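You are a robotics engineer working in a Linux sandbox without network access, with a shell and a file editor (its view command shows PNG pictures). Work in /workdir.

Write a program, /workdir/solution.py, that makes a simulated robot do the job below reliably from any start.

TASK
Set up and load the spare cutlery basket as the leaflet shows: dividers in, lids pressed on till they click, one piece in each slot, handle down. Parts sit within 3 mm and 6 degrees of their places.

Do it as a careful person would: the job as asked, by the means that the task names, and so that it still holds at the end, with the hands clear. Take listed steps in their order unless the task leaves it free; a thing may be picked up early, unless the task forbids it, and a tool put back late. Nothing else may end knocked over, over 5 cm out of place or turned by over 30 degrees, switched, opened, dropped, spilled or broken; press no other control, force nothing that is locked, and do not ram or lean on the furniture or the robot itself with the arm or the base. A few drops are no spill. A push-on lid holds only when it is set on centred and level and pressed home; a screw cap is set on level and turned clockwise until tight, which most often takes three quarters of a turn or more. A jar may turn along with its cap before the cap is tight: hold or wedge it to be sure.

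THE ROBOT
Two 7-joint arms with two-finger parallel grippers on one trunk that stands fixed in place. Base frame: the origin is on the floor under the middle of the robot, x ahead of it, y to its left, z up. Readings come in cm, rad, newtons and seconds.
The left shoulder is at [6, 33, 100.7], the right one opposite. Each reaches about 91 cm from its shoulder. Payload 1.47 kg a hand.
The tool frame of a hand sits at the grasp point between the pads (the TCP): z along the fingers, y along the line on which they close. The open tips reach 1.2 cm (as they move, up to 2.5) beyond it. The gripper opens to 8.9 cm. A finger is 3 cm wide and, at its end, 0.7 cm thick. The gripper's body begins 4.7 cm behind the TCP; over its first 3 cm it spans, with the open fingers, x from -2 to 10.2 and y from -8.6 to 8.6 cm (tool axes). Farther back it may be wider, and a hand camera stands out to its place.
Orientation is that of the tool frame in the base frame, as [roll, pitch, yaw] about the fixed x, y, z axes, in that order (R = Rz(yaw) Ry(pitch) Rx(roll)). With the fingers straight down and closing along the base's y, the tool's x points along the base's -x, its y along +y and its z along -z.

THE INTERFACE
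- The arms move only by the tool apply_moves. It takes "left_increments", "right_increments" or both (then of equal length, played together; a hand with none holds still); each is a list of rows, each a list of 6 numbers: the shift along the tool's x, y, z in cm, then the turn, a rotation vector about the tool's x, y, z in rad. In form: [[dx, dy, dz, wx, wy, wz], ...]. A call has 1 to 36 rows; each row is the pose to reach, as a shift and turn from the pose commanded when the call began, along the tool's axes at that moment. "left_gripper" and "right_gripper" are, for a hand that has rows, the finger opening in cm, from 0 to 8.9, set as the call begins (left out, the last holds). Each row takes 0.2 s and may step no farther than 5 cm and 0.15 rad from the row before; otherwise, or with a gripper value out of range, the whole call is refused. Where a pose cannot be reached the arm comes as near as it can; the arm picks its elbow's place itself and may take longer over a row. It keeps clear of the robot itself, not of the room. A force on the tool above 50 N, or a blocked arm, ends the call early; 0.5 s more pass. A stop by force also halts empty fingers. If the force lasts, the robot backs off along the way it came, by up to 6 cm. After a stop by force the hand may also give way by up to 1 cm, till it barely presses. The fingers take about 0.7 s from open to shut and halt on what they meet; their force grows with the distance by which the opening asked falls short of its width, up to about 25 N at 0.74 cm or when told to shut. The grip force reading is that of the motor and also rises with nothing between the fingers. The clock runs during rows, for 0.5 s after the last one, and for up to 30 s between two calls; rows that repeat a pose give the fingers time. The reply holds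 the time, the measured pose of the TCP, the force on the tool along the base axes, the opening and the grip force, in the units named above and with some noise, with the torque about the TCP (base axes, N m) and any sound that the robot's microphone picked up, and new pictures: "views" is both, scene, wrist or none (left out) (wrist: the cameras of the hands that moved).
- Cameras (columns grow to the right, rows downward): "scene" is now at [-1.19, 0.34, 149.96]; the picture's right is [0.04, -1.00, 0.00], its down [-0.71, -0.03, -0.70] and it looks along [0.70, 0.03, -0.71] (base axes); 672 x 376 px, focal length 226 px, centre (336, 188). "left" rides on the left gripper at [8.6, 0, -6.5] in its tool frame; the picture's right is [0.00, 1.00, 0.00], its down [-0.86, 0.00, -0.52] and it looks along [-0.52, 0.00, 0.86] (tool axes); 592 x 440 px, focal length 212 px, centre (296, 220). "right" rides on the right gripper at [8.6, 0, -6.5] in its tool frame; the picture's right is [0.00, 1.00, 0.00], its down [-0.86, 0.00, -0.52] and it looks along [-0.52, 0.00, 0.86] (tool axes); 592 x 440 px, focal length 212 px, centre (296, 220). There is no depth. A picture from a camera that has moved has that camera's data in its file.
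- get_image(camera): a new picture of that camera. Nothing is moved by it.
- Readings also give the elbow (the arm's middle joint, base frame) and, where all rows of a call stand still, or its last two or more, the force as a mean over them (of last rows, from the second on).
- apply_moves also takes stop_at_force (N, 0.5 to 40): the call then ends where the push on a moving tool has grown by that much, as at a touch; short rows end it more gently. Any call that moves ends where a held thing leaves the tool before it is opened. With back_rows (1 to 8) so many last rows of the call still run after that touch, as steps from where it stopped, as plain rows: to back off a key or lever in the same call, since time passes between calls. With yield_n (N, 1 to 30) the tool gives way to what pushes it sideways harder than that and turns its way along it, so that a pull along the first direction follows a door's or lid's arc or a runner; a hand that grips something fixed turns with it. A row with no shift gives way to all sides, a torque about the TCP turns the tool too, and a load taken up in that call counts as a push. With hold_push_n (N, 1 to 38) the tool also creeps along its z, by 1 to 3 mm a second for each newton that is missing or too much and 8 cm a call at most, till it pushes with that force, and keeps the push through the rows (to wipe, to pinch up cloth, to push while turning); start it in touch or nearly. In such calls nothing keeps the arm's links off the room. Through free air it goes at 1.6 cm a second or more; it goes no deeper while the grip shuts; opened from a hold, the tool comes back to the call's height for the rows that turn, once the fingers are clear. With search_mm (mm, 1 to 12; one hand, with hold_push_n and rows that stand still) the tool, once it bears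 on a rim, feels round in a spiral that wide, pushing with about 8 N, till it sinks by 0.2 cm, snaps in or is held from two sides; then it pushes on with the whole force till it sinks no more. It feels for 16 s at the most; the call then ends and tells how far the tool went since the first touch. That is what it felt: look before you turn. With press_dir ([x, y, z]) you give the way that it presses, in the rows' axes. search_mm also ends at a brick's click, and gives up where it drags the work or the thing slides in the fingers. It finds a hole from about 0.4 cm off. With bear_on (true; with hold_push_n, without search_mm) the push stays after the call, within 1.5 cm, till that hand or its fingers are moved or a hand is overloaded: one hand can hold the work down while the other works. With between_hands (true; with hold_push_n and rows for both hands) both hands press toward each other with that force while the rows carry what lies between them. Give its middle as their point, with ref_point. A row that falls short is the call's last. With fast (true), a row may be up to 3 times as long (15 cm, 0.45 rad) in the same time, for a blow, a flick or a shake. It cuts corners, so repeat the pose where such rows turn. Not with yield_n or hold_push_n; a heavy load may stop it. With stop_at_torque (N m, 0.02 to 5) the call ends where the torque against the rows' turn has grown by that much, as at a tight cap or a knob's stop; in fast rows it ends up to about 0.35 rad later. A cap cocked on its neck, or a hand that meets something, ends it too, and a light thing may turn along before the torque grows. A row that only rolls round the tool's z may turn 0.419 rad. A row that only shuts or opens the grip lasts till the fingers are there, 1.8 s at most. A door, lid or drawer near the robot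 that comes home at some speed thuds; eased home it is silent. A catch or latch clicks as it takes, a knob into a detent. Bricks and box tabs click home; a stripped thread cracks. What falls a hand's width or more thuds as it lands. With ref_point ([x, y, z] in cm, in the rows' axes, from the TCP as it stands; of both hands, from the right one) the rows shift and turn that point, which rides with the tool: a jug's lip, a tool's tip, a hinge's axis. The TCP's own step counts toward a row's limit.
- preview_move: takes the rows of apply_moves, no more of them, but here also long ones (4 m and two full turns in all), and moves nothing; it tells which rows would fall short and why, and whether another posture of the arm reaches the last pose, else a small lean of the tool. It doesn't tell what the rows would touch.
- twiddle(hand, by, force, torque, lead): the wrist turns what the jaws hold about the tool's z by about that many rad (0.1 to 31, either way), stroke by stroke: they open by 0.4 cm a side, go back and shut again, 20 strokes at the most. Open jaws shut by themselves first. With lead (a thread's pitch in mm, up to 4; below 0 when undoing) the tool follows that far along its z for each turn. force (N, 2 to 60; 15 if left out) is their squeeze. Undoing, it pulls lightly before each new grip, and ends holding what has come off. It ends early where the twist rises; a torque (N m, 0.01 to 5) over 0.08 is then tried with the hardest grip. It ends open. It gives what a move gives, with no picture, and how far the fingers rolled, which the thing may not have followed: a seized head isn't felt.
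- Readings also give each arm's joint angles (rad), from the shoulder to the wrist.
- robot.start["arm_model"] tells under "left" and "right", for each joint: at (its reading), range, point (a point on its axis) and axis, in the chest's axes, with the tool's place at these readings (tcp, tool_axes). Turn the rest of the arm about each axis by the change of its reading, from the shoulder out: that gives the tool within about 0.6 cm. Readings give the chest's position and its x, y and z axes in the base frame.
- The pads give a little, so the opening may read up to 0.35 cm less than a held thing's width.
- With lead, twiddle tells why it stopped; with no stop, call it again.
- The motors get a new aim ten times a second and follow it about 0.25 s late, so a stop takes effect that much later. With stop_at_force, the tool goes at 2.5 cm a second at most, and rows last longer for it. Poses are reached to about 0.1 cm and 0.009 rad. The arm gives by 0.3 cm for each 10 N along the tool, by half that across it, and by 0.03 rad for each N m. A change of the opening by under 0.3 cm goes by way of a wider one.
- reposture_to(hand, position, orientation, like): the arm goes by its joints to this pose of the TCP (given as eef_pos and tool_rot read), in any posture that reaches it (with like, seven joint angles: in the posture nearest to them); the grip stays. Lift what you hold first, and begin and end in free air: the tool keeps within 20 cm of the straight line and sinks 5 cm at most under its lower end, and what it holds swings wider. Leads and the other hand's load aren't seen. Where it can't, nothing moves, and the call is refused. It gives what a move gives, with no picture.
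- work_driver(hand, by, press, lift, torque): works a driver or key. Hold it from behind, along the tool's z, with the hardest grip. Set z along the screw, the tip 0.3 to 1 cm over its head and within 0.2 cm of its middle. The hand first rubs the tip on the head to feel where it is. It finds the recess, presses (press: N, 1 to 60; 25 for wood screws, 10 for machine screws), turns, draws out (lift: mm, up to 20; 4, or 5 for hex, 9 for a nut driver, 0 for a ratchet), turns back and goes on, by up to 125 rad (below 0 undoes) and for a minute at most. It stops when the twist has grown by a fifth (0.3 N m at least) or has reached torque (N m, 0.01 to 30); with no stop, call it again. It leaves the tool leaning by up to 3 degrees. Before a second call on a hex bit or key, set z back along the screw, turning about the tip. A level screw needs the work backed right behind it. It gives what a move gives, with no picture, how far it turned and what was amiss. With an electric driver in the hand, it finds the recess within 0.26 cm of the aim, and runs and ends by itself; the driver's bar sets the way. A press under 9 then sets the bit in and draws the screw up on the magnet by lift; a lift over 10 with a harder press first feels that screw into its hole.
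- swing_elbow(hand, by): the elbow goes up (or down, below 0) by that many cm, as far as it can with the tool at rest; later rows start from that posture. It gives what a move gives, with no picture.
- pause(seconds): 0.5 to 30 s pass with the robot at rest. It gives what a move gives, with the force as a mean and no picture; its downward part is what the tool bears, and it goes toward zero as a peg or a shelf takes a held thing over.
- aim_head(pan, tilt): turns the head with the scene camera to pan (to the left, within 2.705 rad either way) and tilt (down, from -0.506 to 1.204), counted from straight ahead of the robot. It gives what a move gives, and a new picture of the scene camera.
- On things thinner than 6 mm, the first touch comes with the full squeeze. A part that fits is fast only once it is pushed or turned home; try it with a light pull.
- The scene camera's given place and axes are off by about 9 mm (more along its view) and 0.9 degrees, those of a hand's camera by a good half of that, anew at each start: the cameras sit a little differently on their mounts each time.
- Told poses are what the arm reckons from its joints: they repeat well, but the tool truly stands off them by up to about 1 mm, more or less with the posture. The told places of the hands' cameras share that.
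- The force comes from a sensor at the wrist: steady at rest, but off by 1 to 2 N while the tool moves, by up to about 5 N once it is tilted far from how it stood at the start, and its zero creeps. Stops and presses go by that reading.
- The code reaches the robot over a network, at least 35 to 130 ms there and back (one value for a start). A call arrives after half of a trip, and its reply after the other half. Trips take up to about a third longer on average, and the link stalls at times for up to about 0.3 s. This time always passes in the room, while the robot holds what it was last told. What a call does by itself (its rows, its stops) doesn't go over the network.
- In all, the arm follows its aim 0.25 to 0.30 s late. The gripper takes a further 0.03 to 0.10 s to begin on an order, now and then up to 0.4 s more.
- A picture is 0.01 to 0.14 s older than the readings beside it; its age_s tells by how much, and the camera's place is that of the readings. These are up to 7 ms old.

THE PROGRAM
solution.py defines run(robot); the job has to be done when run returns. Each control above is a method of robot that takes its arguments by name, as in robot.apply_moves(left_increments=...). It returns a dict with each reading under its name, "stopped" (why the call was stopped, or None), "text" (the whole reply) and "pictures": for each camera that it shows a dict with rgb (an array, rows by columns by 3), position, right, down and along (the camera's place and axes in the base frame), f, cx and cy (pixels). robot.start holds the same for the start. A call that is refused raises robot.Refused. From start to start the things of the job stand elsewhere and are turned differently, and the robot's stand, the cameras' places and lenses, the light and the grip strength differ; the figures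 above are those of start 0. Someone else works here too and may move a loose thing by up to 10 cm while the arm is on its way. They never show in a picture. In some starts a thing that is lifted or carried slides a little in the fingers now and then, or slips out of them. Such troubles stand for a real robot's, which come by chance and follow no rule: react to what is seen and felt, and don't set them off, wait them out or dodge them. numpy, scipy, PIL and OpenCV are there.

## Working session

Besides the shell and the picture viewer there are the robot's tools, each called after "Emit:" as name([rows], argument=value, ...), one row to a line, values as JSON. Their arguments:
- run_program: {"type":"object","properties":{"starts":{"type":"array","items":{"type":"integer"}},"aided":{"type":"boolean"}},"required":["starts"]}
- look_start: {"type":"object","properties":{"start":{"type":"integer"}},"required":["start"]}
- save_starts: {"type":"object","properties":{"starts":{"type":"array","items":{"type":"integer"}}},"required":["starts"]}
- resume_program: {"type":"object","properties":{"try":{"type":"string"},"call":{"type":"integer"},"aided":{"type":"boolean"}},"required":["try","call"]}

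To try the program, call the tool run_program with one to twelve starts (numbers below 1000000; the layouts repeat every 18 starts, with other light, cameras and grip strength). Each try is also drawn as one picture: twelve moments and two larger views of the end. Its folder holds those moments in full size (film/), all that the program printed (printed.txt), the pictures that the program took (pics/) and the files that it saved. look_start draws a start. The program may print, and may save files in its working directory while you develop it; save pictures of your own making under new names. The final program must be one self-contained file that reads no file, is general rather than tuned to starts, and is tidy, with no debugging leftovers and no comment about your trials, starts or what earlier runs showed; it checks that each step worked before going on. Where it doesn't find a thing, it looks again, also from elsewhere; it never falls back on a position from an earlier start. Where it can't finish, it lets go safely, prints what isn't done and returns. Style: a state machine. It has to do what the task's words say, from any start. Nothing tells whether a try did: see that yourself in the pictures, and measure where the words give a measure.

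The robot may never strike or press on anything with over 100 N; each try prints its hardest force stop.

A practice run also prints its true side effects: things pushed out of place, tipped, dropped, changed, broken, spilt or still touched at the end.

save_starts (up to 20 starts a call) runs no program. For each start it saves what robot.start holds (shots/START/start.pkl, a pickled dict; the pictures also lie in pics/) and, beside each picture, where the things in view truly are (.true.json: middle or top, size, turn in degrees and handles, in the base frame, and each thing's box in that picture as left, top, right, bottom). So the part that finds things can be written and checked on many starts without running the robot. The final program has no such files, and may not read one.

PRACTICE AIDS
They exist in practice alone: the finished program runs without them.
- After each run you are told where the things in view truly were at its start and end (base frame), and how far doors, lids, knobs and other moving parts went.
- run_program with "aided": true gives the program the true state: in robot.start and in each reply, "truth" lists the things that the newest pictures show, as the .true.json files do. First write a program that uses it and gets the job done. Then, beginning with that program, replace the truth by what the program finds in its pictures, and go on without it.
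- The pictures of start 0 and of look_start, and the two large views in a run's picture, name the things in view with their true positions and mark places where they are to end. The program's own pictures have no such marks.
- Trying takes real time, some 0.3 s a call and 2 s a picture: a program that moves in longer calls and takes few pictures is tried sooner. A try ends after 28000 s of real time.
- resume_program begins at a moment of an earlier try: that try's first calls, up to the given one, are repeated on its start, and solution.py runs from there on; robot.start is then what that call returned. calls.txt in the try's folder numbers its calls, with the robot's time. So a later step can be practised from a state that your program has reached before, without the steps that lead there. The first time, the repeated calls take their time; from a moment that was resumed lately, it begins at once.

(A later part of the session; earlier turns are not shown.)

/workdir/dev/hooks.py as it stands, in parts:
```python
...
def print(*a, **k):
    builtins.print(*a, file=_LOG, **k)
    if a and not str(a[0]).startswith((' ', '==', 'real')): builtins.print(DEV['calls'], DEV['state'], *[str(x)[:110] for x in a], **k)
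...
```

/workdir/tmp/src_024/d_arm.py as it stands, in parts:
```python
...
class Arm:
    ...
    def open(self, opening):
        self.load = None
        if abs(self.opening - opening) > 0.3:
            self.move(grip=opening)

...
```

```bash
cd /workdir; sed -n 291,540p src/c_vision.py
```

```text
    """Where a grey part's pattern lies in a stretch of the table, as (likeness, pose), best first."""
    cell = 0.15 if kind is DIVIDER else 0.25
    xs, ys = (middle + np.arange(-half, half, cell) for middle, half in zip(centre, size))
    points = np.stack([*np.meshgrid(xs, ys, indexing="ij"), np.full((len(xs), len(ys)), MAT_Z + kind.top)], -1)
    coarse = points[::3, ::3]
    open_to_view = view.shows(coarse.reshape(-1, 3)).reshape(coarse.shape[:2]).astype(np.float32)
    mask = cv2.resize(open_to_view, points.shape[1::-1], interpolation=cv2.INTER_NEAREST)
    image = sample(view.tint("grey"), view.project(points)) * mask
    across, along = np.meshgrid(*[np.arange(-15, 15.01, cell)] * 2)
    best, best_heading = np.full(image.shape, -1.0), np.zeros(image.shape)

    def summed(picture, kernel):
        return cv2.filter2D(picture, -1, kernel, borderType=cv2.BORDER_CONSTANT)

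    for degrees in headings:
        cos, sin = np.cos(np.radians(degrees)), np.sin(np.radians(degrees))
        signs = kind.pattern(cos * along + sin * across, cos * across - sin * along)
        border = int(min(np.argwhere(signs).min(), len(signs) - 1 - np.argwhere(signs).max()))
        signs = signs[border:len(signs) - border, border:len(signs) - border]
        means, spreads, cover = [], 0.0, 1.0
        for kernel in ((signs > 0), (signs < 0)):
            kernel = (kernel / kernel.sum()).astype(np.float32)
            seen = np.maximum(summed(mask, kernel), 1e-3)
            means.append(summed(image, kernel) / seen)
            spreads = spreads + np.maximum(summed(image ** 2, kernel) / seen - means[-1] ** 2, 0)
            cover = np.minimum(cover, seen)
        contrast = means[0] - means[1]
        likeness = np.where(cover > 0.6, contrast / np.sqrt(contrast ** 2 + 2 * spreads + 100), -1)
        best_heading[likeness > best] = degrees
        best = np.maximum(best, likeness)
    peaks = np.argwhere((best > 0.4) & (best == cv2.dilate(best, np.ones((int(3 / cell) + 1,) * 2))))
    found = [(best[i, j], shift(xs[i], ys[j], MAT_Z) @ turn("z", best_heading[i, j])) for i, j in peaks]
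    return sorted(found, key=lambda one: -one[0])


def guess_baskets(view, centre):
    """Rough poses that the basket may have, each with y toward the end that looks more orange."""
    handle = [(x, y, 6.9) for x in (-1.5, 0, 1.5) for y in np.arange(13.4, 15.3, 0.3)]
    return [max((pose, pose @ turn("z", 180)),
                key=lambda one: np.percentile(view.tint_at("orange", placed(one, handle)), 80))
            for likeness, pose in scan(view, BASKET, centre, (30, 45), range(-88, 92, 4))[:3] if likeness > 0.5]


def fullest_stretch(values, span):
    """Which of some values lie in the stretch of this span that holds the most of them."""
    ranked = np.sort(values)
    first = ranked[np.argmax(np.searchsorted(ranked, ranked + span) - np.arange(len(ranked)))]
    return (first <= values) & (values < first + span)


def strips(points, length):
    """The straight strips of this length that a patch of points (x, y) is made of: three at most, the fullest first."""
    def strip(way):
        along, across = (points @ turn("z", way)[:2, :2]).T
        inside = fullest_stretch(across, 1.7)
        inside[inside] = fullest_stretch(along[inside], length)
        return inside

    found = []
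    while len(points) > 60 and len(found) < 3:
        inside = max(map(strip, range(0, 180, 3)), key=np.sum)
        found.append(points[inside])
        points = points[~inside]
    return found


def handle_on(points, piece):
    """A list with the pose of the piece whose handle these points (x, y) make up; empty if they are not so shaped."""
    along, across = np.linalg.eigh(np.cov(points.T, bias=True))[1].T[::-1]
    (start, end), (left, right) = (np.percentile(points @ axis, (0.5, 99.5)) for axis in (along, across))
    middle = shift(*along * (start + end) / 2 + across * (left + right) / 2, MAT_Z + piece.on_rails)
    pose = middle @ turn("z", np.degrees(np.arctan2(along[1], along[0]))) @ shift(-piece.handle / 2)
    return [pose] if 0.8 < (end - start) / piece.handle < 1.2 and 0.7 < right - left < 2.6 else []


def find_handles(view, piece):
    """Rough poses of the pieces of one kind that lie on the table, by the colour of their handles, which may touch."""
    count, labels = cv2.connectedComponents(view.coloured(piece.tint).astype(np.uint8))
    poses = []
    for label in 1 + np.flatnonzero(np.bincount(labels.ravel(), minlength=count)[1:] > 60):
        points = view.on_level(np.argwhere(labels == label)[:, ::-1].astype(float), MAT_Z + piece.on_rails)[:, :2]
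        whole = handle_on(points, piece)
        if not whole and 15 < cv2.contourArea(cv2.convexHull(points.astype(np.float32))) < 200:
            poses += [pose for strip in strips(points, piece.handle + 0.4) for pose in handle_on(strip, piece)]
        poses += whole
    return poses


def head_likeness(view, piece, pose, screens):
    """How much greyer the place of the head is than the table just beside it."""
    def greyness(across):
        lengths = np.linspace(piece.handle + 0.4, piece.head_at, 16)
        points = placed(pose, [(x, side * across, 0) for x in lengths for side in (1, -1)])
        red, _, blue = sample(view.rgb, view.project(points)[None])[0].T
        return np.where(view.shows(points, screens), (blue - red) / (blue + red + 20), np.nan)

    gain = greyness(0.12) - greyness(piece.head.width / 2 + 0.5)
    return np.nanmedian(gain) if np.isfinite(gain).sum() > 8 else 0.04


def has_colour(view, kind, pose):
    """Whether the top face of a part at this pose has the part's colour."""
    if kind in PIECES:
        face = placed(pose, [(x, 0, kind.half_thickness) for x in (1, 3.5, 5, 6, 8.5)])
        return np.median(view.tint_at(kind.tint, face)) > 8
    face = placed(pose, [(x, 0, kind.top) for x in (-4.5, -2.2, -1.2, 1.2, 2.2, 4.5)])
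    red, _, blue = np.median(sample(view.rgb, view.project(face)[None])[0], axis=0)
    return 0.85 * red - 6 < blue < 1.45 * red + 10


def stands_out(view, piece, pose):
    """Whether the top of a piece's handle is more colourful than the grey lid on either side of it."""
    def colourfulness(ys):
        face = placed(pose, [(piece.handle - x, y, piece.half_thickness) for x in (0, 0.3, 0.6) for y in ys])
        rgb = sample(view.rgb, view.project(face)[None])[0]
        return np.percentile(np.ptp(rgb, axis=1) / (rgb.max(1) + 8) + view.tint_at(piece.tint, face) / 50, 60)

    return colourfulness((-0.3, 0, 0.3)) - colourfulness((-1.3, 1.3)) > 0.4


def find_parts(view, kind, centre, size, screens, expected=None):
    """The poses of the loose parts of one kind in a stretch of the table, the surest first.

    Only a close look, at a part that is expected there, tells its height and how it tilts.
    """
    hints, free = ([], 0.1) if expected is None else ([expected], 1.0)
    fits = []
    if kind in PIECES:
        for pose in find_handles(view, kind) + hints:
            fit = refine([view], pose, kind, (1, 1, 0.6 * free, 2 * free, 3 * free, 5), screens, 5.0,
                         shift(kind.handle / 2))
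            both = (fit.pose, fit.pose @ shift(kind.handle) @ turn("z", 180))
            fits.append(Fit(max(both, key=lambda one: head_likeness(view, kind, one, screens)), fit.share))
    else:
        step, spread = (6, (1, 1, 0.5, 3, 3, 6)) if kind is LID else (3, (1, 1, 0.05, 0.1, 0.3, 3))
        guesses = scan(view, kind, centre, size, range(0, 180, step))[:12]
        for pose in [pose for likeness, pose in guesses if likeness > 0.75] + hints:
            if clearance(placed(pose, [(0, 0, 1)]), screens) > 2.5:
                fits.append(refine([view], pose, kind, spread, screens, 4.0))
    poses, least = [], 0.3 if kind in PIECES else 0.85 if kind is DIVIDER and expected is None else 0.6
    for pose, share in sorted(fits, key=lambda fit: -fit.share):
        middle = placed(pose, [kind.boxes[0].pose[:3, 3]])
        taken = [one for other in poses for one in boxes_at(other, kind.boxes)]
        inside = (np.abs(middle[0, :2] - centre) < size).all()
        if share > least and inside and has_colour(view, kind, pose) and clearance(middle, screens + taken) > 0.5:
            poses.append(pose)
    return poses


def stray_grey(view, known, table):
    """A picture a third the size: 1 for grey that no known box explains, -1 for bare table, 0 if unsure."""
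    rows, columns = np.mgrid[1:view.rgb.shape[0]:3, 1:view.rgb.shape[1]:3]
    points = view.on_level(np.c_[columns.ravel(), rows.ravel()], MAT_Z - 1)
    bare = within(*placed(inverse(table.pose), points).T[:2], *table.half[:2])
    bare[bare] = ~hidden(view.camera[:3, 3], points[bare], view.hand + boxes_at(np.eye(4), known, 0.25))
    red, _, blue = cv2.split(view.rgb[rows, columns])
    bare = bare.reshape(rows.shape) & (red < 235)
    bare[[0, -1]] = bare[:, [0, -1]] = False
    blueness = np.log((blue + 8) / (red + 8))
    usual = np.percentile(blueness[bare], 35) if bare.any() else 0.0
    return (np.clip((blueness - usual - 0.27) / 0.1, -1, 1) * bare).astype(np.float32)


def stray_spots(views, known, table):
    """The places on the table with the most grey that no known box explains, the likeliest first."""
    xs, ys = (np.arange(-half, half, 0.5) for half in table.half[:2])
    points = placed(table.pose, np.stack([*np.meshgrid(xs, ys, indexing="ij"), np.ones((len(xs), len(ys)))], -1))
    grey = np.max([sample(stray_grey(view, known, table), (view.project(points) - 1) / 3) for view in views], 0)
    amount = cv2.GaussianBlur(cv2.erode(np.maximum(grey, 0), np.ones((2, 2))), (0, 0), 6)
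    peaks = np.argwhere((amount > 0.02) & (amount == cv2.dilate(amount, np.ones((21, 21)))))
    return [points[i, j] for i, j in sorted(peaks, key=lambda peak: -amount[tuple(peak)])]


def anneal(score, guesses, spread, first_tries):
    """The pose near some guesses that scores best, by random tries in ever narrower circles."""
    random, poses = np.random.default_rng(0), np.array(guesses)
    for size in np.geomspace(1, 0.04, 14):
        steps = random.normal(size=(first_tries if size == 1 else 1500, 6)) * in_radians(spread) * size
        poses = np.concatenate([poses, poses[random.integers(len(poses), size=len(steps))] @ nudges(steps)])
        poses = poses[np.argsort(-score(poses))[:int(150 * size)]]
    return poses[0]


def mesh_likeness(view, poses):
    """For each pose of a divider, how plainly its holes and its outline show: 0 if not at all, 1 at most."""
    def colours(points):
        return sample(view.sharp, view.project(placed_by_each(faces, points)))

    def differing(spot, others):
        usual = np.mean(others, axis=0)
        contrast = np.linalg.norm(spot - usual, axis=2)
        roughness = 1.5 * np.linalg.norm(others - usual, axis=3).mean(0)
        return np.maximum((contrast - roughness) / (contrast + roughness + 15), 0).mean(1)

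    faces, normals, holes, rim = poses.copy(), poses[:, :3, 1], DIVIDER.holes, DIVIDER.rim
    facing = (unit(view.camera[:3, 3] - placed_by_each(poses, holes).mean(1)) * normals).sum(1)
    faces[:, :3, 3] += 0.2 * np.sign(facing)[:, None] * normals
    bars = [colours(holes + (x, 0, z)) for x, z in ((-0.38, 0), (0.38, 0), (0, -0.44), (0, 0.44))]
    border = [colours(rim.points - depth * rim.out) for depth in (0.12, 0.4)]
    likeness = 0.6 * differing(colours(holes), bars) + 0.4 * differing(colours(rim.points + 0.25 * rim.out), border)
    return likeness * np.clip(4 * np.abs(facing) - 1, 0, 1)


def match_mesh(views, pose, pivot, spread):
    """Fit a divider, either way up, to pictures of its face; spread is along the axes of the pivot."""
    def likeness(poses):
        return np.array([mesh_likeness(view, poses) for view in views])

    def score(pivots):
        moved = np.linalg.norm(placed_by_each(pivots @ offset, corners) - placed(pose, corners), axis=2)
        return likeness(pivots @ offset).mean(0) - 0.02 * moved.mean(1)

    offset, corners = inverse(pivot) @ pose, DIVIDER.holes[[0, 5, -6, -1]]
    best = anneal(score, [pivot], spread, 10000) @ offset
    both = np.array([best, best @ DIVIDER.upside_down])
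    return Fit(both[np.argmax(likeness(both).mean(0) + (0.02, 0))], likeness(both).max())


def find_fallen(views, kind, spot, known, table):
    """The pose of a divider or lid that lies or leans anyhow near a spot, or None."""
    def covering(poses):
        """How much stray grey the part's plate covers."""
        points, scores = placed_by_each(poses, face), 0.0
        for view, image in zip(views, images):
            facing = np.abs((unit(view.camera[:3, 3] - poses[:, :3, 3]) * poses[:, :3, across]).sum(1))
            scores = scores + (facing + 0.1) * sample(image, (view.project(points) - 1) / 3).mean(1)
        return scores

    plate, most = kind.boxes[0], 90 if kind is DIVIDER else 45
    across, images = plate.half.argmin(), [stray_grey(view, known, table) for view in views]
    ticks = [[0.0] if axis == across else np.linspace(-0.93, 0.93, 9) * half for axis, half in enumerate(plate.half)]
    face = np.stack(np.meshgrid(*ticks), -1).reshape(-1, 3)
    tilts = [turn("z", way) @ turn("x", roll) for way in range(0, 180, 15) for roll in range(-most, most, 15)]
    guesses = [shift(*spot[:2], MAT_Z + 0.5 + np.abs(tilt[2, :3]) @ plate.half) @ tilt for tilt in tilts]
    middle = anneal(covering, guesses, (2, 1.5, 1.5, 12, 8, 12), 6000)
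    pose = middle @ inverse(plate.pose)
    if kind is DIVIDER:
        pose, share = match_mesh(views, pose, middle, (0.4, 0.3, 0.4, 4, 3, 4))
    else:
        pose, share = refine(views, pose, kind, (0.5, 0.5, 0.5, 5, 5, 5), known, 6.0, plate.pose)
    return pose if share > (PLAIN_MESH if kind is DIVIDER else 0.6) else None
```

```bash
cd /workdir; export OMP_NUM_THREADS=1; python3 dev/tl.py 024_start96 594 625 | cut -c1-200; cat tmp/h2.py | head -50; cat dev/lib.py
```

```text
== insert_piece cake fork 3 (call 594
 match moved [0.15 0. 0. ] [ 0. 1. -0.8]
 fit cake fork share 0.81 at [ 46.83 -11.79 94.61] [ 144.51 -73.15 -142.69]
 twist -4.5
 shows back False
 match moved [0. 0. 0.] [0. 0. 0.]
 fit cake fork share 0.73 at [ 54.6 -11.46 92.78] [ 143.93 -72.69 -142.18]
 twist -3.3
 fit lid share 0.88 at [ 59.35 -10.49 82.7 ] [-0. -0. 0.72]
  602 t1203 r app 21 [52.35, -12.86, 97.54] F [-0.9, -0.6, 0.8] w 1.89 stopped in row 13 (right hand): the force on the tool chang
  603 t1206 r app 14 [52.3, -12.98, 97.81] F [-0.5, -0.5, 0.4] w 1.84 stopped in row 8 (right hand): the force on the tool changed
 match moved [0. 0. 0.] [-0. -1. -0.8]
 fit cake fork share 0.71 at [ 54.58 -11.44 92.87] [ 145.37 -71.79 -143.29]
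 twist -4.4
 fit lid share 0.89 at [ 59.35 -10.45 82.7 ] [ 0. -0. 0.63]
  607 t1212 r app 22 [52.39, -12.74, 97.57] F [-0.6, -0.5, -0.1] w 1.84 stopped in row 14 (right hand): the force on the tool chan
  608 t1215 r app 14 [52.25, -13.0, 97.75] F [-1.1, -0.7, 1.0] w 1.84 stopped in row 8 (right hand): the force on the tool changed
 match moved [0. 0. 0.] [ 0. -2. 0.]
 fit cake fork share 0.70 at [ 54.69 -11.41 92.93] [ 148.04 -70.62 -146.3 ]
 twist -6.3
 fit lid share 0.90 at [ 59.35 -10.5 82.7 ] [-0. -0. 0.69]
  612 t1221 r app 22 [52.5, -12.78, 97.6] F [-0.7, -0.4, 0.1] w 1.84 stopped in row 14 (right hand): the force on the tool changed
  613 t1225 r app 15 [54.63, -11.25, 98.24] F [-0.6, 0.0, 0.3] w 1.84 stopped in row 11 (right hand): the force on the tool change
 match moved [0. 0. 0.] [0. 0. 0.]
 fit cake fork share 0.77 at [ 54.53 -11.59 92.88] [ 146.76 -72.93 -145.04]
 twist -2.7
 fit lid share 0.83 at [ 59.32 -10.47 82.7 ] [-0. 0. 0.7]
  617 t1232 r app 22 [52.74, -12.8, 97.63] F [-0.5, -0.1, 0.2] w 1.84 stopped in row 14 (right hand): the force on the tool change
  618 t1235 r app 16 [54.21, -11.56, 98.22] F [-0.9, -0.8, 1.7] w 1.84 stopped in row 12 (right hand): the force on the tool chang
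 match moved [0. 0. 0.] [ 0. -1. -0.8]
 fit cake fork share 0.83 at [ 54.59 -11.44 92.99] [ 145.7 -71.3 -143.78]
 twist -4.1
 fit lid share 0.85 at [ 59.34 -10.42 82.7 ] [-0. 0. 0.75]
  622 t1242 r app 22 [52.17, -12.8, 97.52] F [-0.7, -0.2, 0.0] w 1.84 stopped in row 15 (right hand): the force on the tool change
import re,glob,sys,numpy as np,collections
rows=[]
for f in sorted(sum([glob.glob(p+'/log.txt') for p in sys.argv[1:]],[])):
    L=open(f).read().split('\n'); i=0
    blocks=[]; cur=None
    for l in L:
        if l.startswith('=='):
            cur=[l] if l.startswith('== insert_piece') else None
            if cur: blocks.append(cur)
        elif cur is not None: cur.append(l)
    for b in blocks:
        calls=[(int(m.group(1)),int(m.group(2)),np.array(eval(m.group(3))),'stopped' in l) for l in b for m in [re.match(r'\s+(\d+) t\d+ . app (\d+) (\[[^]]*\])',l)] if m]
        att=[]
        for k,(n,r,p,st) in enumerate(calls):
            if 19<=r<=25 and k>0 and k+1<len(calls) and calls[k-1][2][2]-p[2]<3.2 and 10<=calls[k+1][1]<=15:
                att.append((round(p[2]-calls[k-1][2][2]+1.8,2),st,calls[k+1][3]))
        rows.append((f[5:-8],b[0][16:35],att))
print(collections.Counter(len(a) for _,_,a in rows))
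for r in rows:
    if len(r[2])!=1 or r[2][0][2]: print(r)
z=np.array([a[0][0] for _,_,a in rows if a and not a[0][2] and a[0][1]]); print('first ok touch',len(z),np.percentile(z,[1,10,50,90,99]))
print('no touch', sum(1 for _,_,a in rows if a and not a[0][1]))
import sys,glob,pickle,os,json,time
sys.path.insert(0,'/workdir/dev')
for f in sorted(glob.glob('/workdir/src/*.py')): exec(compile(open(f).read(),f,'exec'))
from PIL import Image, ImageDraw
np.set_printoptions(suppress=True,linewidth=200,precision=3)
def stack(ims,out,c=1):
    w=max(i.width for i in ims);h=max(i.height for i in ims)
    W=Image.new('RGB',(w*c,h*((len(ims)+c-1)//c)))
    for k,i in enumerate(ims): W.paste(i,((k%c)*w,(k//c)*h))
    W.save(out)
def load(f): return pickle.load(open(glob.glob(f)[0],'rb'))
def tool_of(r,h): return pose_of(r[h+'_eef_pos'],Rotation.from_euler('xyz',r[h+'_tool_rot']).as_matrix())
def old_view(f,corr=np.eye(4)):
    d=load(f); h=d['cam']; return View(d,pose_of(*d[h+'_pose']),d[h+'_w'],corr)
def new_view(f,corr=None):
    d=load(f); v=View(d['picture'],d['tool'],d['opening'],d['correction'] if corr is None else corr); v.d=d; return v
def show(p): return np.round(np.r_[p[:3,3],Rotation.from_matrix(p[:3,:3]).as_euler('xyz',degrees=True)],2)
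def draw(view,items,scale=1,crop=None,label='',screens=()):
    im=Image.fromarray(view.rgb.astype(np.uint8)).resize((592*scale,440*scale),Image.BICUBIC); dr=ImageDraw.Draw(im)
    for pose,shape in items:
        e=shape.edges(placed(inverse(pose),view.camera[:3,3])); uv=(view.project(placed(pose,e.points))+.5)*scale
        for u,v in uv: dr.rectangle([u-.5,v-.5,u+.5,v+.5],fill=(255,0,255))
        P,px,n,_=match_edges(view,view.camera,pose,shape,screens,1.3)
        for u,v in (px+.5)*scale: dr.rectangle([u-.5,v-.5,u+.5,v+.5],fill=(0,255,0))
    if crop: im=im.crop(tuple(int(c*scale) for c in crop))
    ImageDraw.Draw(im).text((3,3),label,fill=(255,255,0)); return im
def linkages(i=6):
    s=load(f'/workdir/shots/{i}/start.pkl'); ch=pose_of(s['chest position'],np.transpose(s['chest axes']))
    return {h:Linkage(s['arm_model'][h],ch) for h in ('left','right')}
```

```bash
cd /workdir; export OMP_NUM_THREADS=1; python3 dev/tl.py 024_start102 160 250 v | cut -c1-200
```

```text
  160 t351 l app 4 [60.11, -5.3, 91.58] F [0.1, 0.2, -0.2] w 2.6
 fit lid share 0.75 at [64.3 -5.38 82.78] [-0.27 -1.16 -0.12]
 plan right [ 46.14 -33.47 75.09 -0.08 0.07 66.05] cost 3.09 (180, np.int64(0), np.False_)
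== pick lid 4 (call 161
  162 t353 r app 1 [34.92, -44.24, 105.28] F [0.8, -0.3, 0.8] w 4.35
  163 t356 l rep  [34.86, 44.27, 105.3] F [-0.2, 0.4, 0.5] w 2.6
  164 t361 r rep  [49.16, -26.74, 87.68] F [0.6, -0.4, 0.9] w 4.35
 fit lid share 0.80 at [ 46.25 -33.42 75.07] [-0.16 0.71 65.94]
 fit lid share 0.80 at [ 46.25 -33.42 75.09] [ 0.15 -0.55 -114.08]
  166 t363 r app 4 [49.25, -26.77, 81.65] F [1.0, -0.7, 0.8] w 4.35
  167 t366 r app 9 [49.19, -26.75, 78.7] F [0.7, -0.8, 0.8] w 4.35
  168 t367 r app 1 [49.2, -26.73, 78.73] F [0.9, -0.7, 0.7] w 0.0
lid 4: the fingers did not get hold of the lid
  177 t388 r rep  [40.74, -37.95, 96.79] F [0.9, -0.1, 0.5] w 0.0
  179 t393 r rep  [39.79, -2.61, 96.81] F [0.3, 0.0, 0.5] w 0.0
  181 t395 l app 1 [34.9, 44.25, 105.31] F [-0.1, 0.5, -0.2] w 0.0
  182 t399 r rep  [34.92, -44.28, 105.28] F [0.5, -0.2, 0.4] w 0.0
  183 t400 l rep  [40.28, 32.7, 96.83] F [0.3, -0.2, 0.5] w 0.0
 plan right [ 47.09 -27.87 75. 0. 0.31 65.48] cost 3.11 (0, np.int64(0), np.False_)
== pick lid 4 (call 184
  185 t403 r app 1 [34.93, -44.26, 105.29] F [0.6, -0.2, 0.6] w 4.33
  186 t404 l rep  [34.92, 44.24, 105.3] F [0.0, 0.3, -0.4] w 0.0
  187 t406 r rep  [44.07, -34.55, 87.54] F [0.6, -0.5, 0.8] w 4.33
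 fit lid share 0.77 at [ 47.08 -27.95 75.03] [-0.18 0.26 65.47]
 fit lid share 0.79 at [ 47.08 -27.95 75.04] [-0.19 0.3 65.46]
  189 t408 r app 3 [44.02, -34.65, 81.63] F [0.9, -0.3, 0.8] w 4.35
  190 t410 r app 9 [44.1, -34.63, 78.71] F [0.8, -0.5, 0.8] w 4.33
  191 t412 r app 1 [44.09, -34.62, 78.72] F [0.7, -0.3, 0.7] w 2.8
  192 t413 r app 5 [44.0, -34.67, 84.63] F [0.7, -0.5, 0.3] w 2.8
== set_lid lid 4 (call 192
  193 t415 r app 3 [43.98, -34.63, 89.62] F [0.9, -0.4, 0.3] w 2.8
  194 t418 r rep  [56.93, -11.3, 94.8] F [0.6, -0.2, 0.4] w 2.8
  195 t420 r app 4 [56.93, -11.33, 89.8] F [0.3, -0.5, 0.6] w 2.8
 fit lid share 0.70 at [ 64.25 -11.33 86.04] [-0.34 -0.2 0.12]
  197 t422 r app 4 [56.97, -11.33, 87.82] F [0.3, -0.3, 0.3] w 2.8
  198 t425 r app 18 [56.95, -11.36, 87.11] F [0.1, -0.7, 0.5] w 2.8 stopped in row 12 (right hand): the force on the tool changed 
  199 t426 r app 4 [57.06, -11.3, 89.56] F [0.5, -0.4, 0.3] w 2.8
 fit lid share 0.71 at [ 64.35 -11.25 85.72] [0.08 0.11 0.1 ]
  201 t428 r app 3 [57.02, -11.36, 87.79] F [0.2, -0.7, 0.6] w 2.8
  202 t431 r app 17 [56.99, -11.32, 87.12] F [0.0, -0.5, 0.1] w 2.8 stopped in row 11 (right hand): the force on the tool changed 
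  203 t432 r app 4 [57.03, -11.39, 89.56] F [0.6, -0.3, 0.1] w 2.8
 fit lid share 0.70 at [ 64.29 -11.31 85.72] [0.05 0.12 0.49]
  205 t434 r app 3 [57.01, -11.41, 87.83] F [0.5, -0.5, 0.6] w 2.8
  206 t437 r app 18 [56.98, -11.4, 87.1] F [0.8, -0.2, 0.3] w 2.8 stopped in row 12 (right hand): the force on the tool changed by
  207 t438 r app 4 [57.06, -11.32, 89.61] F [0.5, -0.2, 0.4] w 2.8
 fit lid share 0.70 at [ 64.36 -11.27 85.73] [0.49 0.09 0.08]
  209 t440 r app 3 [57.26, -11.36, 87.89] F [0.4, -0.1, 0.4] w 2.8
  210 t443 r app 18 [57.33, -11.28, 87.33] F [0.6, -0.3, 1.9] w 2.8 stopped in row 12 (right hand): the force on the tool changed 
  211 t444 r app 4 [57.21, -11.43, 89.51] F [0.7, 0.0, 0.0] w 2.8
 fit lid share 0.74 at [ 64.57 -11.4 85.67] [-0.2 0.8 0.36]
  213 t446 r app 3 [56.67, -11.34, 87.71] F [0.6, -0.2, 0.3] w 2.8
  214 t449 r app 17 [56.69, -11.35, 87.29] F [0.4, -0.4, 1.1] w 2.8 stopped in row 10 (right hand): the force on the tool changed 
  215 t450 r app 4 [56.53, -11.38, 89.43] F [0.6, -0.3, 0.2] w 2.8
 fit lid share 0.76 at [ 63.96 -11.37 85.64] [ 0.24 0.1 -0.1 ]
  217 t452 r app 3 [56.81, -11.23, 87.77] F [0.8, -0.3, 0.4] w 2.8
  218 t455 r app 17 [56.89, -11.16, 87.29] F [0.3, -0.3, 1.4] w 2.8 stopped in row 10 (right hand): the force on the tool changed 
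  219 t456 r app 4 [56.82, -11.16, 89.51] F [0.4, -0.3, 0.3] w 2.8
 fit lid share 0.69 at [ 64.19 -11.07 85.79] [ 0.28 -0.78 0.41]
  221 t458 r app 3 [57.03, -11.63, 87.78] F [0.4, 0.0, 0.2] w 2.8
  222 t460 r app 17 [57.04, -11.56, 87.3] F [0.4, -0.1, 1.6] w 2.8 stopped in row 9 (right hand): the force on the tool changed by
  223 t462 r app 4 [56.96, -11.65, 89.5] F [0.7, -0.2, 0.6] w 2.8
lid 4: the lid does not go over its pegs
== lay_down lid 4 (call 225
  226 t470 r app 3 [56.91, -11.74, 95.68] F [0.5, 0.1, 0.5] w 2.8
  227 t472 r rep  [40.57, 11.47, 94.62] F [0.1, -0.2, 0.5] w 2.8
  228 t474 r app 6 [40.58, 11.43, 84.63] F [0.6, -0.3, 0.5] w 2.8
  229 t475 r app 3 [40.59, 11.48, 80.6] F [0.7, -0.2, 0.5] w 2.8
  230 t478 r app 17 [40.6, 11.55, 78.69] F [0.5, -0.2, 1.0] w 2.8 stopped in row 11 (right hand): the force on the tool changed by
  231 t479 r app 1 [40.6, 11.55, 78.69] F [0.4, -0.3, 0.8] w 4.4
  232 t480 r app 4 [40.6, 11.43, 86.63] F [0.4, 0.0, 0.7] w 4.4
 plan right [47.93 11.5 74.8 0. 0. 0. ] cost 3.06 (0, np.int64(0), np.False_)
== pick lid 4 (call 232
  233 t482 r rep  [40.58, 11.51, 87.41] F [0.4, -0.2, 0.6] w 4.4
 fit lid share 0.79 at [47.91 11.55 75.03] [-0.22 0.01 -0.07]
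 fit lid share 0.79 at [47.91 11.55 75.03] [-0.22 0.01 -0.07]
  235 t484 r app 3 [40.57, 11.53, 81.62] F [0.4, -0.2, 0.7] w 4.4
  236 t486 r app 9 [40.63, 11.57, 78.66] F [0.7, 0.0, 0.6] w 4.4
  237 t487 r app 1 [40.61, 11.57, 78.64] F [0.5, -0.3, 0.8] w 2.8
  238 t489 r app 5 [40.56, 11.54, 84.67] F [0.5, 0.1, 0.5] w 2.8
== set_lid lid 4 (call 238
  239 t491 r app 4 [40.6, 11.6, 94.68] F [0.6, -0.2, 0.2] w 2.8
  240 t494 r rep  [56.99, -11.32, 94.82] F [0.4, -0.1, 0.1] w 2.8
  241 t496 r app 4 [56.96, -11.36, 89.8] F [0.5, 0.1, 0.3] w 2.8
 fit lid share 0.74 at [ 64.26 -11.32 86.1 ] [ 0.43 0. -0.04]
  243 t498 r app 4 [57.02, -11.33, 87.7] F [0.5, -0.2, 0.3] w 2.8
  244 t501 r app 18 [57.02, -11.35, 86.99] F [0.3, -0.1, 0.4] w 2.8 stopped in row 11 (right hand): the force on the tool changed 
  245 t502 r app 4 [57.06, -11.32, 89.45] F [0.7, 0.0, -0.1] w 2.8
 fit lid share 0.73 at [ 64.33 -11.32 85.7 ] [0.1 0.33 0.05]
  247 t504 r app 3 [57.01, -11.32, 87.76] F [0.3, -0.4, 0.3] w 2.8
  248 t507 r app 18 [57.02, -11.33, 87.03] F [0.0, -0.5, 0.4] w 2.8 stopped in row 11 (right hand): the force on the tool changed 
  249 t508 r app 4 [57.08, -11.29, 89.46] F [0.6, -0.1, 0.2] w 2.8
 fit lid share 0.73 at [ 64.37 -11.23 85.72] [0.16 0.24 0.52]
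```

```bash
cd /workdir; export OMP_NUM_THREADS=1; cat > tmp/k1.py <<'E'
import re,glob,sys,numpy as np,collections
rows=[]
for f in sorted(sum([glob.glob(p+'/log.txt') for p in sys.argv[1:]],[])):
    L=open(f).read().split('\n'); blocks=[]; cur=None
    for l in L:
        if l.startswith('=='):
            cur=[l] if l.startswith('== set_lid') else None
            if cur: blocks.append(cur)
        elif cur is not None: cur.append(l)
    for b in blocks:
        calls=[(int(m.group(1)),m.group(2),int(m.group(3)),np.array(eval(m.group(4))),'stopped' in l) for l in b for m in [re.match(r'\s+(\d+) t\d+ (.) app (\d+) (\[[^]]*\])',l)] if m]
        att=[]
        for k,(n,h,r,p,st) in enumerate(calls):
            if 16<=r<=19 and k>0: att.append(round(p[2]-calls[k-1][3][2]+1.3,2))
        if att: rows.append((f[5:-8],b[0][11:16],calls[0][1],att))
for lid in '1234':
    print('lid',lid)
    print(' ',[ (r[2],r[3]) if len(r[3])>1 else r[3][0] for r in rows if r[1].endswith(lid)])
E
python3 tmp/k1.py 'runs/023*' 'runs/024*' | sed 's/np.float64//g; s/[()]//g'; ls runs/024_start102 | head; ls runs/024_start102/* | head -40
```

```text
lid 1
  [-0.02, 0.08, 'l', [0.66, 0.1], 0.04, 'r', [0.52, 0.04], -0.03, 0.09, 0.03, -0.03, 0.07, 0.01, -0.05, 0.04, -0.04, 0.18, -0.06, 0.13, 0.01, -0.12, 0.04, 0.1, 0.03, 'r', [0.61, -0.01], 0.05]
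lid 2
  [-0.07, 0.04, 0.53, 0.02, -0.01, -0.09, -0.02, -0.02, 0.07, 0.44, -0.02, -0.04, -0.08, 0.01, 0.13, -0.06, 0.09, -0.03, 0.05, 0.02, 0.02, -0.05, 0.0, -0.06]
lid 3
  [0.0, -0.01, -0.04, -0.03, 0.02, -0.09, -0.02, -0.03, 0.05, -0.06, -0.01, 0.08, -0.05, 0.01, 0.13, 0.06, 0.05, 0.04, -0.01, 0.12, 0.12, 0.02, 0.08, -0.03]
lid 4
  [-0.07, 0.12, 0.02, 'r', [0.65, -0.04], -0.03, -0.09, -0.07, 0.03, 0.09, -0.02, -0.06, 0.08, -0.09, 0.11, 'r', [0.59, 0.63, 0.57, 0.74, 0.88, 0.82, 0.82], 'r', [0.59, 0.57, 0.15], 0.07, 0.1, -0.12, -0.02, 0.09, 0.08, 'r', [0.56, 0.05], -0.03, -0.02]
calls.txt
film
film.png
log.txt
pics
printed.txt
solution.py
state_0000_find_basket.pkl
state_0004_calibrate.pkl
state_0022_search.pkl
runs/024_start102/calls.txt
runs/024_start102/film.png
runs/024_start102/log.txt
runs/024_start102/printed.txt
runs/024_start102/solution.py
runs/024_start102/state_0000_find_basket.pkl
runs/024_start102/state_0004_calibrate.pkl
runs/024_start102/state_0022_search.pkl
runs/024_start102/state_0029_choose.pkl
runs/024_start102/state_0029_pick.pkl
runs/024_start102/state_0037_insert_divider.pkl
runs/024_start102/state_0050_choose.pkl
runs/024_start102/state_0050_pick.pkl
runs/024_start102/state_0060_insert_divider.pkl
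runs/024_start102/state_0073_choose.pkl
runs/024_start102/state_0073_pick.pkl
runs/024_start102/state_0082_insert_divider.pkl
runs/024_start102/state_0095_choose.pkl
runs/024_start102/state_0095_pick.pkl
runs/024_start102/state_0104_set_lid.pkl
runs/024_start102/state_0111_press_lid.pkl
runs/024_start102/state_0117_choose.pkl
runs/024_start102/state_0117_pick.pkl
runs/024_start102/state_0125_set_lid.pkl
runs/024_start102/state_0133_press_lid.pkl
runs/024_start102/state_0139_choose.pkl
runs/024_start102/state_0139_pick.pkl
runs/024_start102/state_0147_set_lid.pkl
runs/024_start102/state_0155_press_lid.pkl
runs/024_start102/state_0161_choose.pkl
runs/024_start102/state_0161_pick.pkl
runs/024_start102/state_0168_recover.pkl
runs/024_start102/state_0170_find_basket.pkl
runs/024_start102/state_0173_inspect.pkl
runs/024_start102/state_0176_search.pkl
runs/024_start102/state_0184_choose.pkl
runs/024_start102/state_0184_pick.pkl
runs/024_start102/state_0192_set_lid.pkl
runs/024_start102/state_0223_recover.pkl
runs/024_start102/state_0225_lay_down.pkl
```

```bash
cd /workdir; export OMP_NUM_THREADS=1; cat dev/hooks.py | head -70; ls runs/024_start96 | grep -E "_0(52|53|59|60|61|62)" ; python3 dev/tl.py 024_start96 594 628 v | grep -E " app " | cut -c1-120
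```

```text
# ================================================================ development hooks
import copyreg, glob, pickle, time, traceback, os
_LOG = open('log.txt', 'w', buffering=1)
import builtins
def print(*a, **k):
    builtins.print(*a, file=_LOG, **k)
    if a and not str(a[0]).startswith((' ', '==', 'real')): builtins.print(DEV['calls'], DEV['state'], *[str(x)[:110] for x in a], **k)
np.set_printoptions(suppress=True, linewidth=220, precision=2)
DEV = dict(calls=0, state='', shots=0, truth=[], job=None)
_KINDS = {'basket': BASKET, 'divider': DIVIDER, 'lid': LID, **{p.name: p for p in PIECES}}
def _show(p): return np.round(np.r_[p[:3, 3], Rotation.from_matrix(p[:3, :3]).as_euler('xyz', degrees=True)], 2)
def _pack(o):
    if isinstance(o, (Basket, Divider, Lid, Piece)): return ('K', o.name)
    if isinstance(o, Part): return ('P', o.kind.name, o.pose)
    if isinstance(o, Step): return ('S', o.label)
    if isinstance(o, Box): return ('B', o.pose, o.half)
    if isinstance(o, Arm): return ('A', o.side)
    if isinstance(o, Grip): return ('G', tuple(o))
    if isinstance(o, View): return ('V', None)
    if isinstance(o, Plan): return ('N', [_pack(x) for x in o])
    if isinstance(o, Trouble): return ('T', type(o).__name__, str(o))
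    if isinstance(o, (list, tuple)): return ('L', [_pack(x) for x in o])
    return ('V', o)
def _unpack(o, job):
    t = o[0]
    if t == 'K': return _KINDS[o[1]]
    if t == 'P':
        for p in job.bench.loose:
            if p.kind.name == o[1] and np.array_equal(p.pose, o[2]): return p
        return Part(_KINDS[o[1]], o[2])
    if t == 'S': return next(s for s in STEPS if s.label == o[1])
    if t == 'G': return Grip(*o[1])
    if t == 'B': return Box(o[1], o[2])
    if t == 'A': return job.arms[o[1] == 'right']
    if t == 'N': return Plan(*[_unpack(x, job) for x in o[1]])
    if t == 'T': return globals()[o[1]](o[2])
    if t == 'L': return [_unpack(x, job) for x in o[1]]
    return o[1]
def _save(job, state):
    link = job.arms[0].link
    d = dict(state=state, calls=DEV['calls'], time=link.readings['time'], model=link.readings['arm_model'],
             pose=link.readings['left_eef_pos'], readings={k: v for k, v in link.readings.items() if k not in ('pictures', 'truth')},
             job={k: _pack(v) for k, v in vars(job).items() if k not in ('arms', 'bench')},
             bench={k: _pack(v) for k, v in vars(job.bench).items()},
             arms=[{k: _pack(v) for k, v in vars(a).items() if k not in ('link', 'linkage')} for a in job.arms])
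    pickle.dump(d, open(f"state_{DEV['calls']:04d}_{state}.pkl", 'wb'))
_call = Link.call
def _logged_call(self, control, **a):
    DEV['calls'] += 1
    r = _call(self, control, **a)
    if 'truth' in r and control == 'get_image': DEV['truth'] = r['truth']
    if control != 'get_image':
        h = a.get('hand') or ('left' if 'left_increments' in a else 'right')
        extra = [l for l in r['text'].split('\n') if not l.startswith(('left_', 'right_', 'chest', 'head', 'time', 'right joints', 'left joints', 'stops so far'))]
        print(f"  {DEV['calls']} t{r['time']:.0f}", h[0], control[:3], len(a.get(h + '_increments', [])) or '', r[h + '_eef_pos'], 'F', r[h + '_wrist_force'],
              'w', r[h + '_gripper_width'], 'q', np.round(r[h + '_joint angles'], 1).tolist(), *[e[:260] for e in extra])
    return r
Link.call = _logged_call
_look = Arm.look
def _logged_look(self):
    picture = self.link.call("get_image", camera=self.side)["pictures"][self.side]
    job = DEV['job']
    name = f"v{DEV['calls']:04d}_{DEV['state']}_{self.side[0]}.pkl"
    other = job.other(self)
    pickle.dump(dict(picture={k: (np.asarray(v, np.uint8) if k == 'rgb' else v) for k, v in picture.items()}, tool=self.pose, opening=self.opening, correction=self.correction, truth=DEV['truth'],
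                     basket=job.bench.basket, load=_pack(self.load), other=(other.pose, other.opening, _pack(other.load)), fitted=_pack(job.bench.fitted),
                     known=[tuple(b) for b in job.bench.obstacles()], home=job.bench.home, label=job.todo[0].label if job.todo else ''), open(name, 'wb'))
    print('  look', name)
state_0520_insert_piece.pkl
state_0594_insert_piece.pkl
state_0627_choose.pkl
state_0627_pick.pkl
  594 t1188 l app 4 [43.05, -10.6, 91.28] F [0.3, 0.9, 1.1] w 2.8
  596 t1193 r app 4 [43.14, -23.36, 91.74] F [-0.2, 0.1, -0.2] w 1.89
  598 t1197 r app 4 [44.63, -13.05, 101.22] F [-0.4, -0.3, -0.5] w 1.89
  600 t1200 r app 6 [52.37, -12.76, 99.38] F [-0.6, -0.4, -0.4] w 1.89
  602 t1203 r app 21 [52.35, -12.86, 97.54] F [-0.9, -0.6, 0.8] w 1.89 stopped in row 13 (right hand): the force on the 
  603 t1206 r app 14 [52.3, -12.98, 97.81] F [-0.5, -0.5, 0.4] w 1.84 stopped in row 8 (right hand): the force on the to
  604 t1207 r app 5 [52.25, -12.98, 99.69] F [-0.6, -0.4, -0.4] w 1.84
  605 t1208 r app 2 [52.26, -12.76, 99.45] F [-0.3, -0.3, -0.5] w 1.84
  607 t1212 r app 22 [52.39, -12.74, 97.57] F [-0.6, -0.5, -0.1] w 1.84 stopped in row 14 (right hand): the force on the
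  608 t1215 r app 14 [52.25, -13.0, 97.75] F [-1.1, -0.7, 1.0] w 1.84 stopped in row 8 (right hand): the force on the to
  609 t1216 r app 5 [52.27, -13.03, 99.72] F [-0.6, -0.4, -0.7] w 1.84
  610 t1217 r app 2 [52.23, -12.7, 99.49] F [-0.7, -0.5, -0.4] w 1.84
  612 t1221 r app 22 [52.5, -12.78, 97.6] F [-0.7, -0.4, 0.1] w 1.84 stopped in row 14 (right hand): the force on the to
  613 t1225 r app 15 [54.63, -11.25, 98.24] F [-0.6, 0.0, 0.3] w 1.84 stopped in row 11 (right hand): the force on the t
  614 t1226 r app 5 [54.62, -11.16, 100.28] F [-0.3, -0.2, -0.4] w 1.84
  615 t1228 r app 4 [52.32, -12.82, 99.55] F [-0.3, -0.3, -0.3] w 1.84
  617 t1232 r app 22 [52.74, -12.8, 97.63] F [-0.5, -0.1, 0.2] w 1.84 stopped in row 14 (right hand): the force on the t
  618 t1235 r app 16 [54.21, -11.56, 98.22] F [-0.9, -0.8, 1.7] w 1.84 stopped in row 12 (right hand): the force on the 
  619 t1237 r app 5 [54.25, -11.51, 100.23] F [-0.5, -0.2, -0.4] w 1.84
  620 t1238 r app 4 [52.28, -12.84, 99.61] F [-0.6, -0.3, -0.5] w 1.84
  622 t1242 r app 22 [52.17, -12.8, 97.52] F [-0.7, -0.2, 0.0] w 1.84 stopped in row 15 (right hand): the force on the t
  623 t1246 r app 13 [55.56, -10.55, 96.68] F [-0.9, -1.5, 0.3] w 1.84
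  624 t1250 r app 15 [55.54, -10.51, 90.18] F [-1.0, -2.6, -0.4] w 1.84
  625 t1251 r app 1 [55.6, -10.45, 90.17] F [-0.4, 0.1, -0.1] w 2.91
  626 t1253 r app 5 [52.53, -10.59, 97.4] F [-0.3, -0.1, -0.2] w 2.91
```

```bash
cd /workdir; export OMP_NUM_THREADS=1; cat tmp/r2.py; cat dev/slips.py; python3 dev/slips.py 024; python3 dev/slips.py 023
```

```text
import sys; sys.path.insert(0,'dev')
import fake, lib
from lib import *
G=lib.__dict__
G['STEPS']=[s for s in STEPS if not (s.kind in PIECES and s.label.endswith('2'))]
_route=Arm.route
OUT=[]
def route(self,goal,obstacles,counts):
    if self.load:
        OUT.append(dict(side=self.side,readings={k:v for k,v in self.link.readings.items() if k!='pictures'},goal=goal,obstacles=[tuple(b) for b in obstacles],kind=self.load.kind.name,load=self.load.pose.copy(),last=self.grip.last,wall=self.linkage.wall_y,layout=X[0],state=sys._getframe(3).f_code.co_name))
    return _route(self,goal,obstacles,counts)
Arm.route=route
X=[0]
def one(a):
    X[0]=a; OUT.clear(); fake.simulate(*a); pickle.dump(OUT,open(f'tmp/routes_{a[2]:02d}.pkl','wb'))
for i,(x,y) in enumerate(((63,-5.5),(63,4.5),(58,-.5),(53,-.5),(53,-5.5),(48,4.5),(48,-10.5),(48,-15.5),(48,-.5),(48,-5.5),(43,-5.5),(43,-.5))): one((x,y,i))
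import sys,re,glob
for d in sorted(glob.glob(f'/workdir/runs/{sys.argv[1]}*')):
    L=open(max(glob.glob(d+'/printed.txt')+glob.glob(d+'/log.txt'),key=lambda f:len(open(f).read()))).read().split('\n')
    w={'l':0,'r':0}; tc={}; state=''; n=0
    for l in L:
        if l.startswith('=='): state=l[3:].split(' (')[0]
        m=re.match(r'  (\d+) t(\d+) (\w) (\w+) (\d*) ?\[([^]]*)\].* w ([\d.]+)',l)
        if m:
            h=m.group(3); x=float(m.group(7)); p=[float(v) for v in m.group(6).split(',')]
            if m.group(5)=='1' and 0.2<x<w[h]-0.5: tc[h]=(int(m.group(2)),p,int(m.group(1))); n+=1
            w[h]=x; last=(h,int(m.group(2)),p,int(m.group(1)))
        if 'slipped out' in l and not l.startswith(' '):
            h,t,p,c=last; t0,p0,c0=tc[h]
            print(d[14:],state,'call',c,'calls since grip',c-c0,'s',t-t0,'moved',[round(a-b,1) for a,b in zip(p,p0)],'grip no',n)
024_start101 pick divider 3 call 81 calls since grip 1 s 2 moved [0.0, 0.1, 5.9] grip no 3
024_start96 pick divider 3 call 80 calls since grip 1 s 2 moved [-0.0, -0.1, 6.0] grip no 3
024_start96 hand_over dinner fork 2 call 247 calls since grip 2 s 7 moved [-10.0, -0.1, 22.0] grip no 11
024_start96 insert_piece coffee spoon 3 call 755 calls since grip 6 s 12 moved [2.1, 3.3, 22.4] grip no 41
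024_start99 set_lid lid 1 call 106 calls since grip 2 s 2 moved [0.1, -0.1, 6.0] grip no 4
024_start99 set_lid lid 1 call 133 calls since grip 2 s 4 moved [19.3, -30.7, 11.3] grip no 5
023_start84 hand_over dinner fork 1 call 193 calls since grip 2 s 5 moved [-6.0, 0.0, 15.9] grip no 8
023_start84 insert_piece dinner fork 2 call 277 calls since grip 6 s 12 moved [0.7, 25.8, 26.3] grip no 12
023_start84 hand_over cake fork 1 call 522 calls since grip 3 s 5 moved [-0.0, -0.1, 15.9] grip no 26
023_start88 hand_over dinner fork 1 call 195 calls since grip 3 s 7 moved [-11.8, -47.6, 10.3] grip no 8
023_start90 set_lid lid 3 call 159 calls since grip 2 s 4 moved [0.1, -0.1, 16.1] grip no 6
023_start90 lay_down coffee spoon 1 call 560 calls since grip 2 s 9 moved [-0.0, -0.0, 27.9] grip no 32
023_start90 hand_over coffee spoon 3 call 691 calls since grip 4 s 11 moved [-0.2, -18.6, 6.6] grip no 42
023_start91 pick coffee spoon 3 call 556 calls since grip 1 s 2 moved [0.0, 0.0, 6.0] grip no 31
023_start95 pick lid 1 call 109 calls since grip 1 s 2 moved [-0.0, -0.0, 6.0] grip no 4
023_start95 insert_piece dinner fork 2 call 294 calls since grip 5 s 10 moved [1.1, 25.8, 32.3] grip no 12
```

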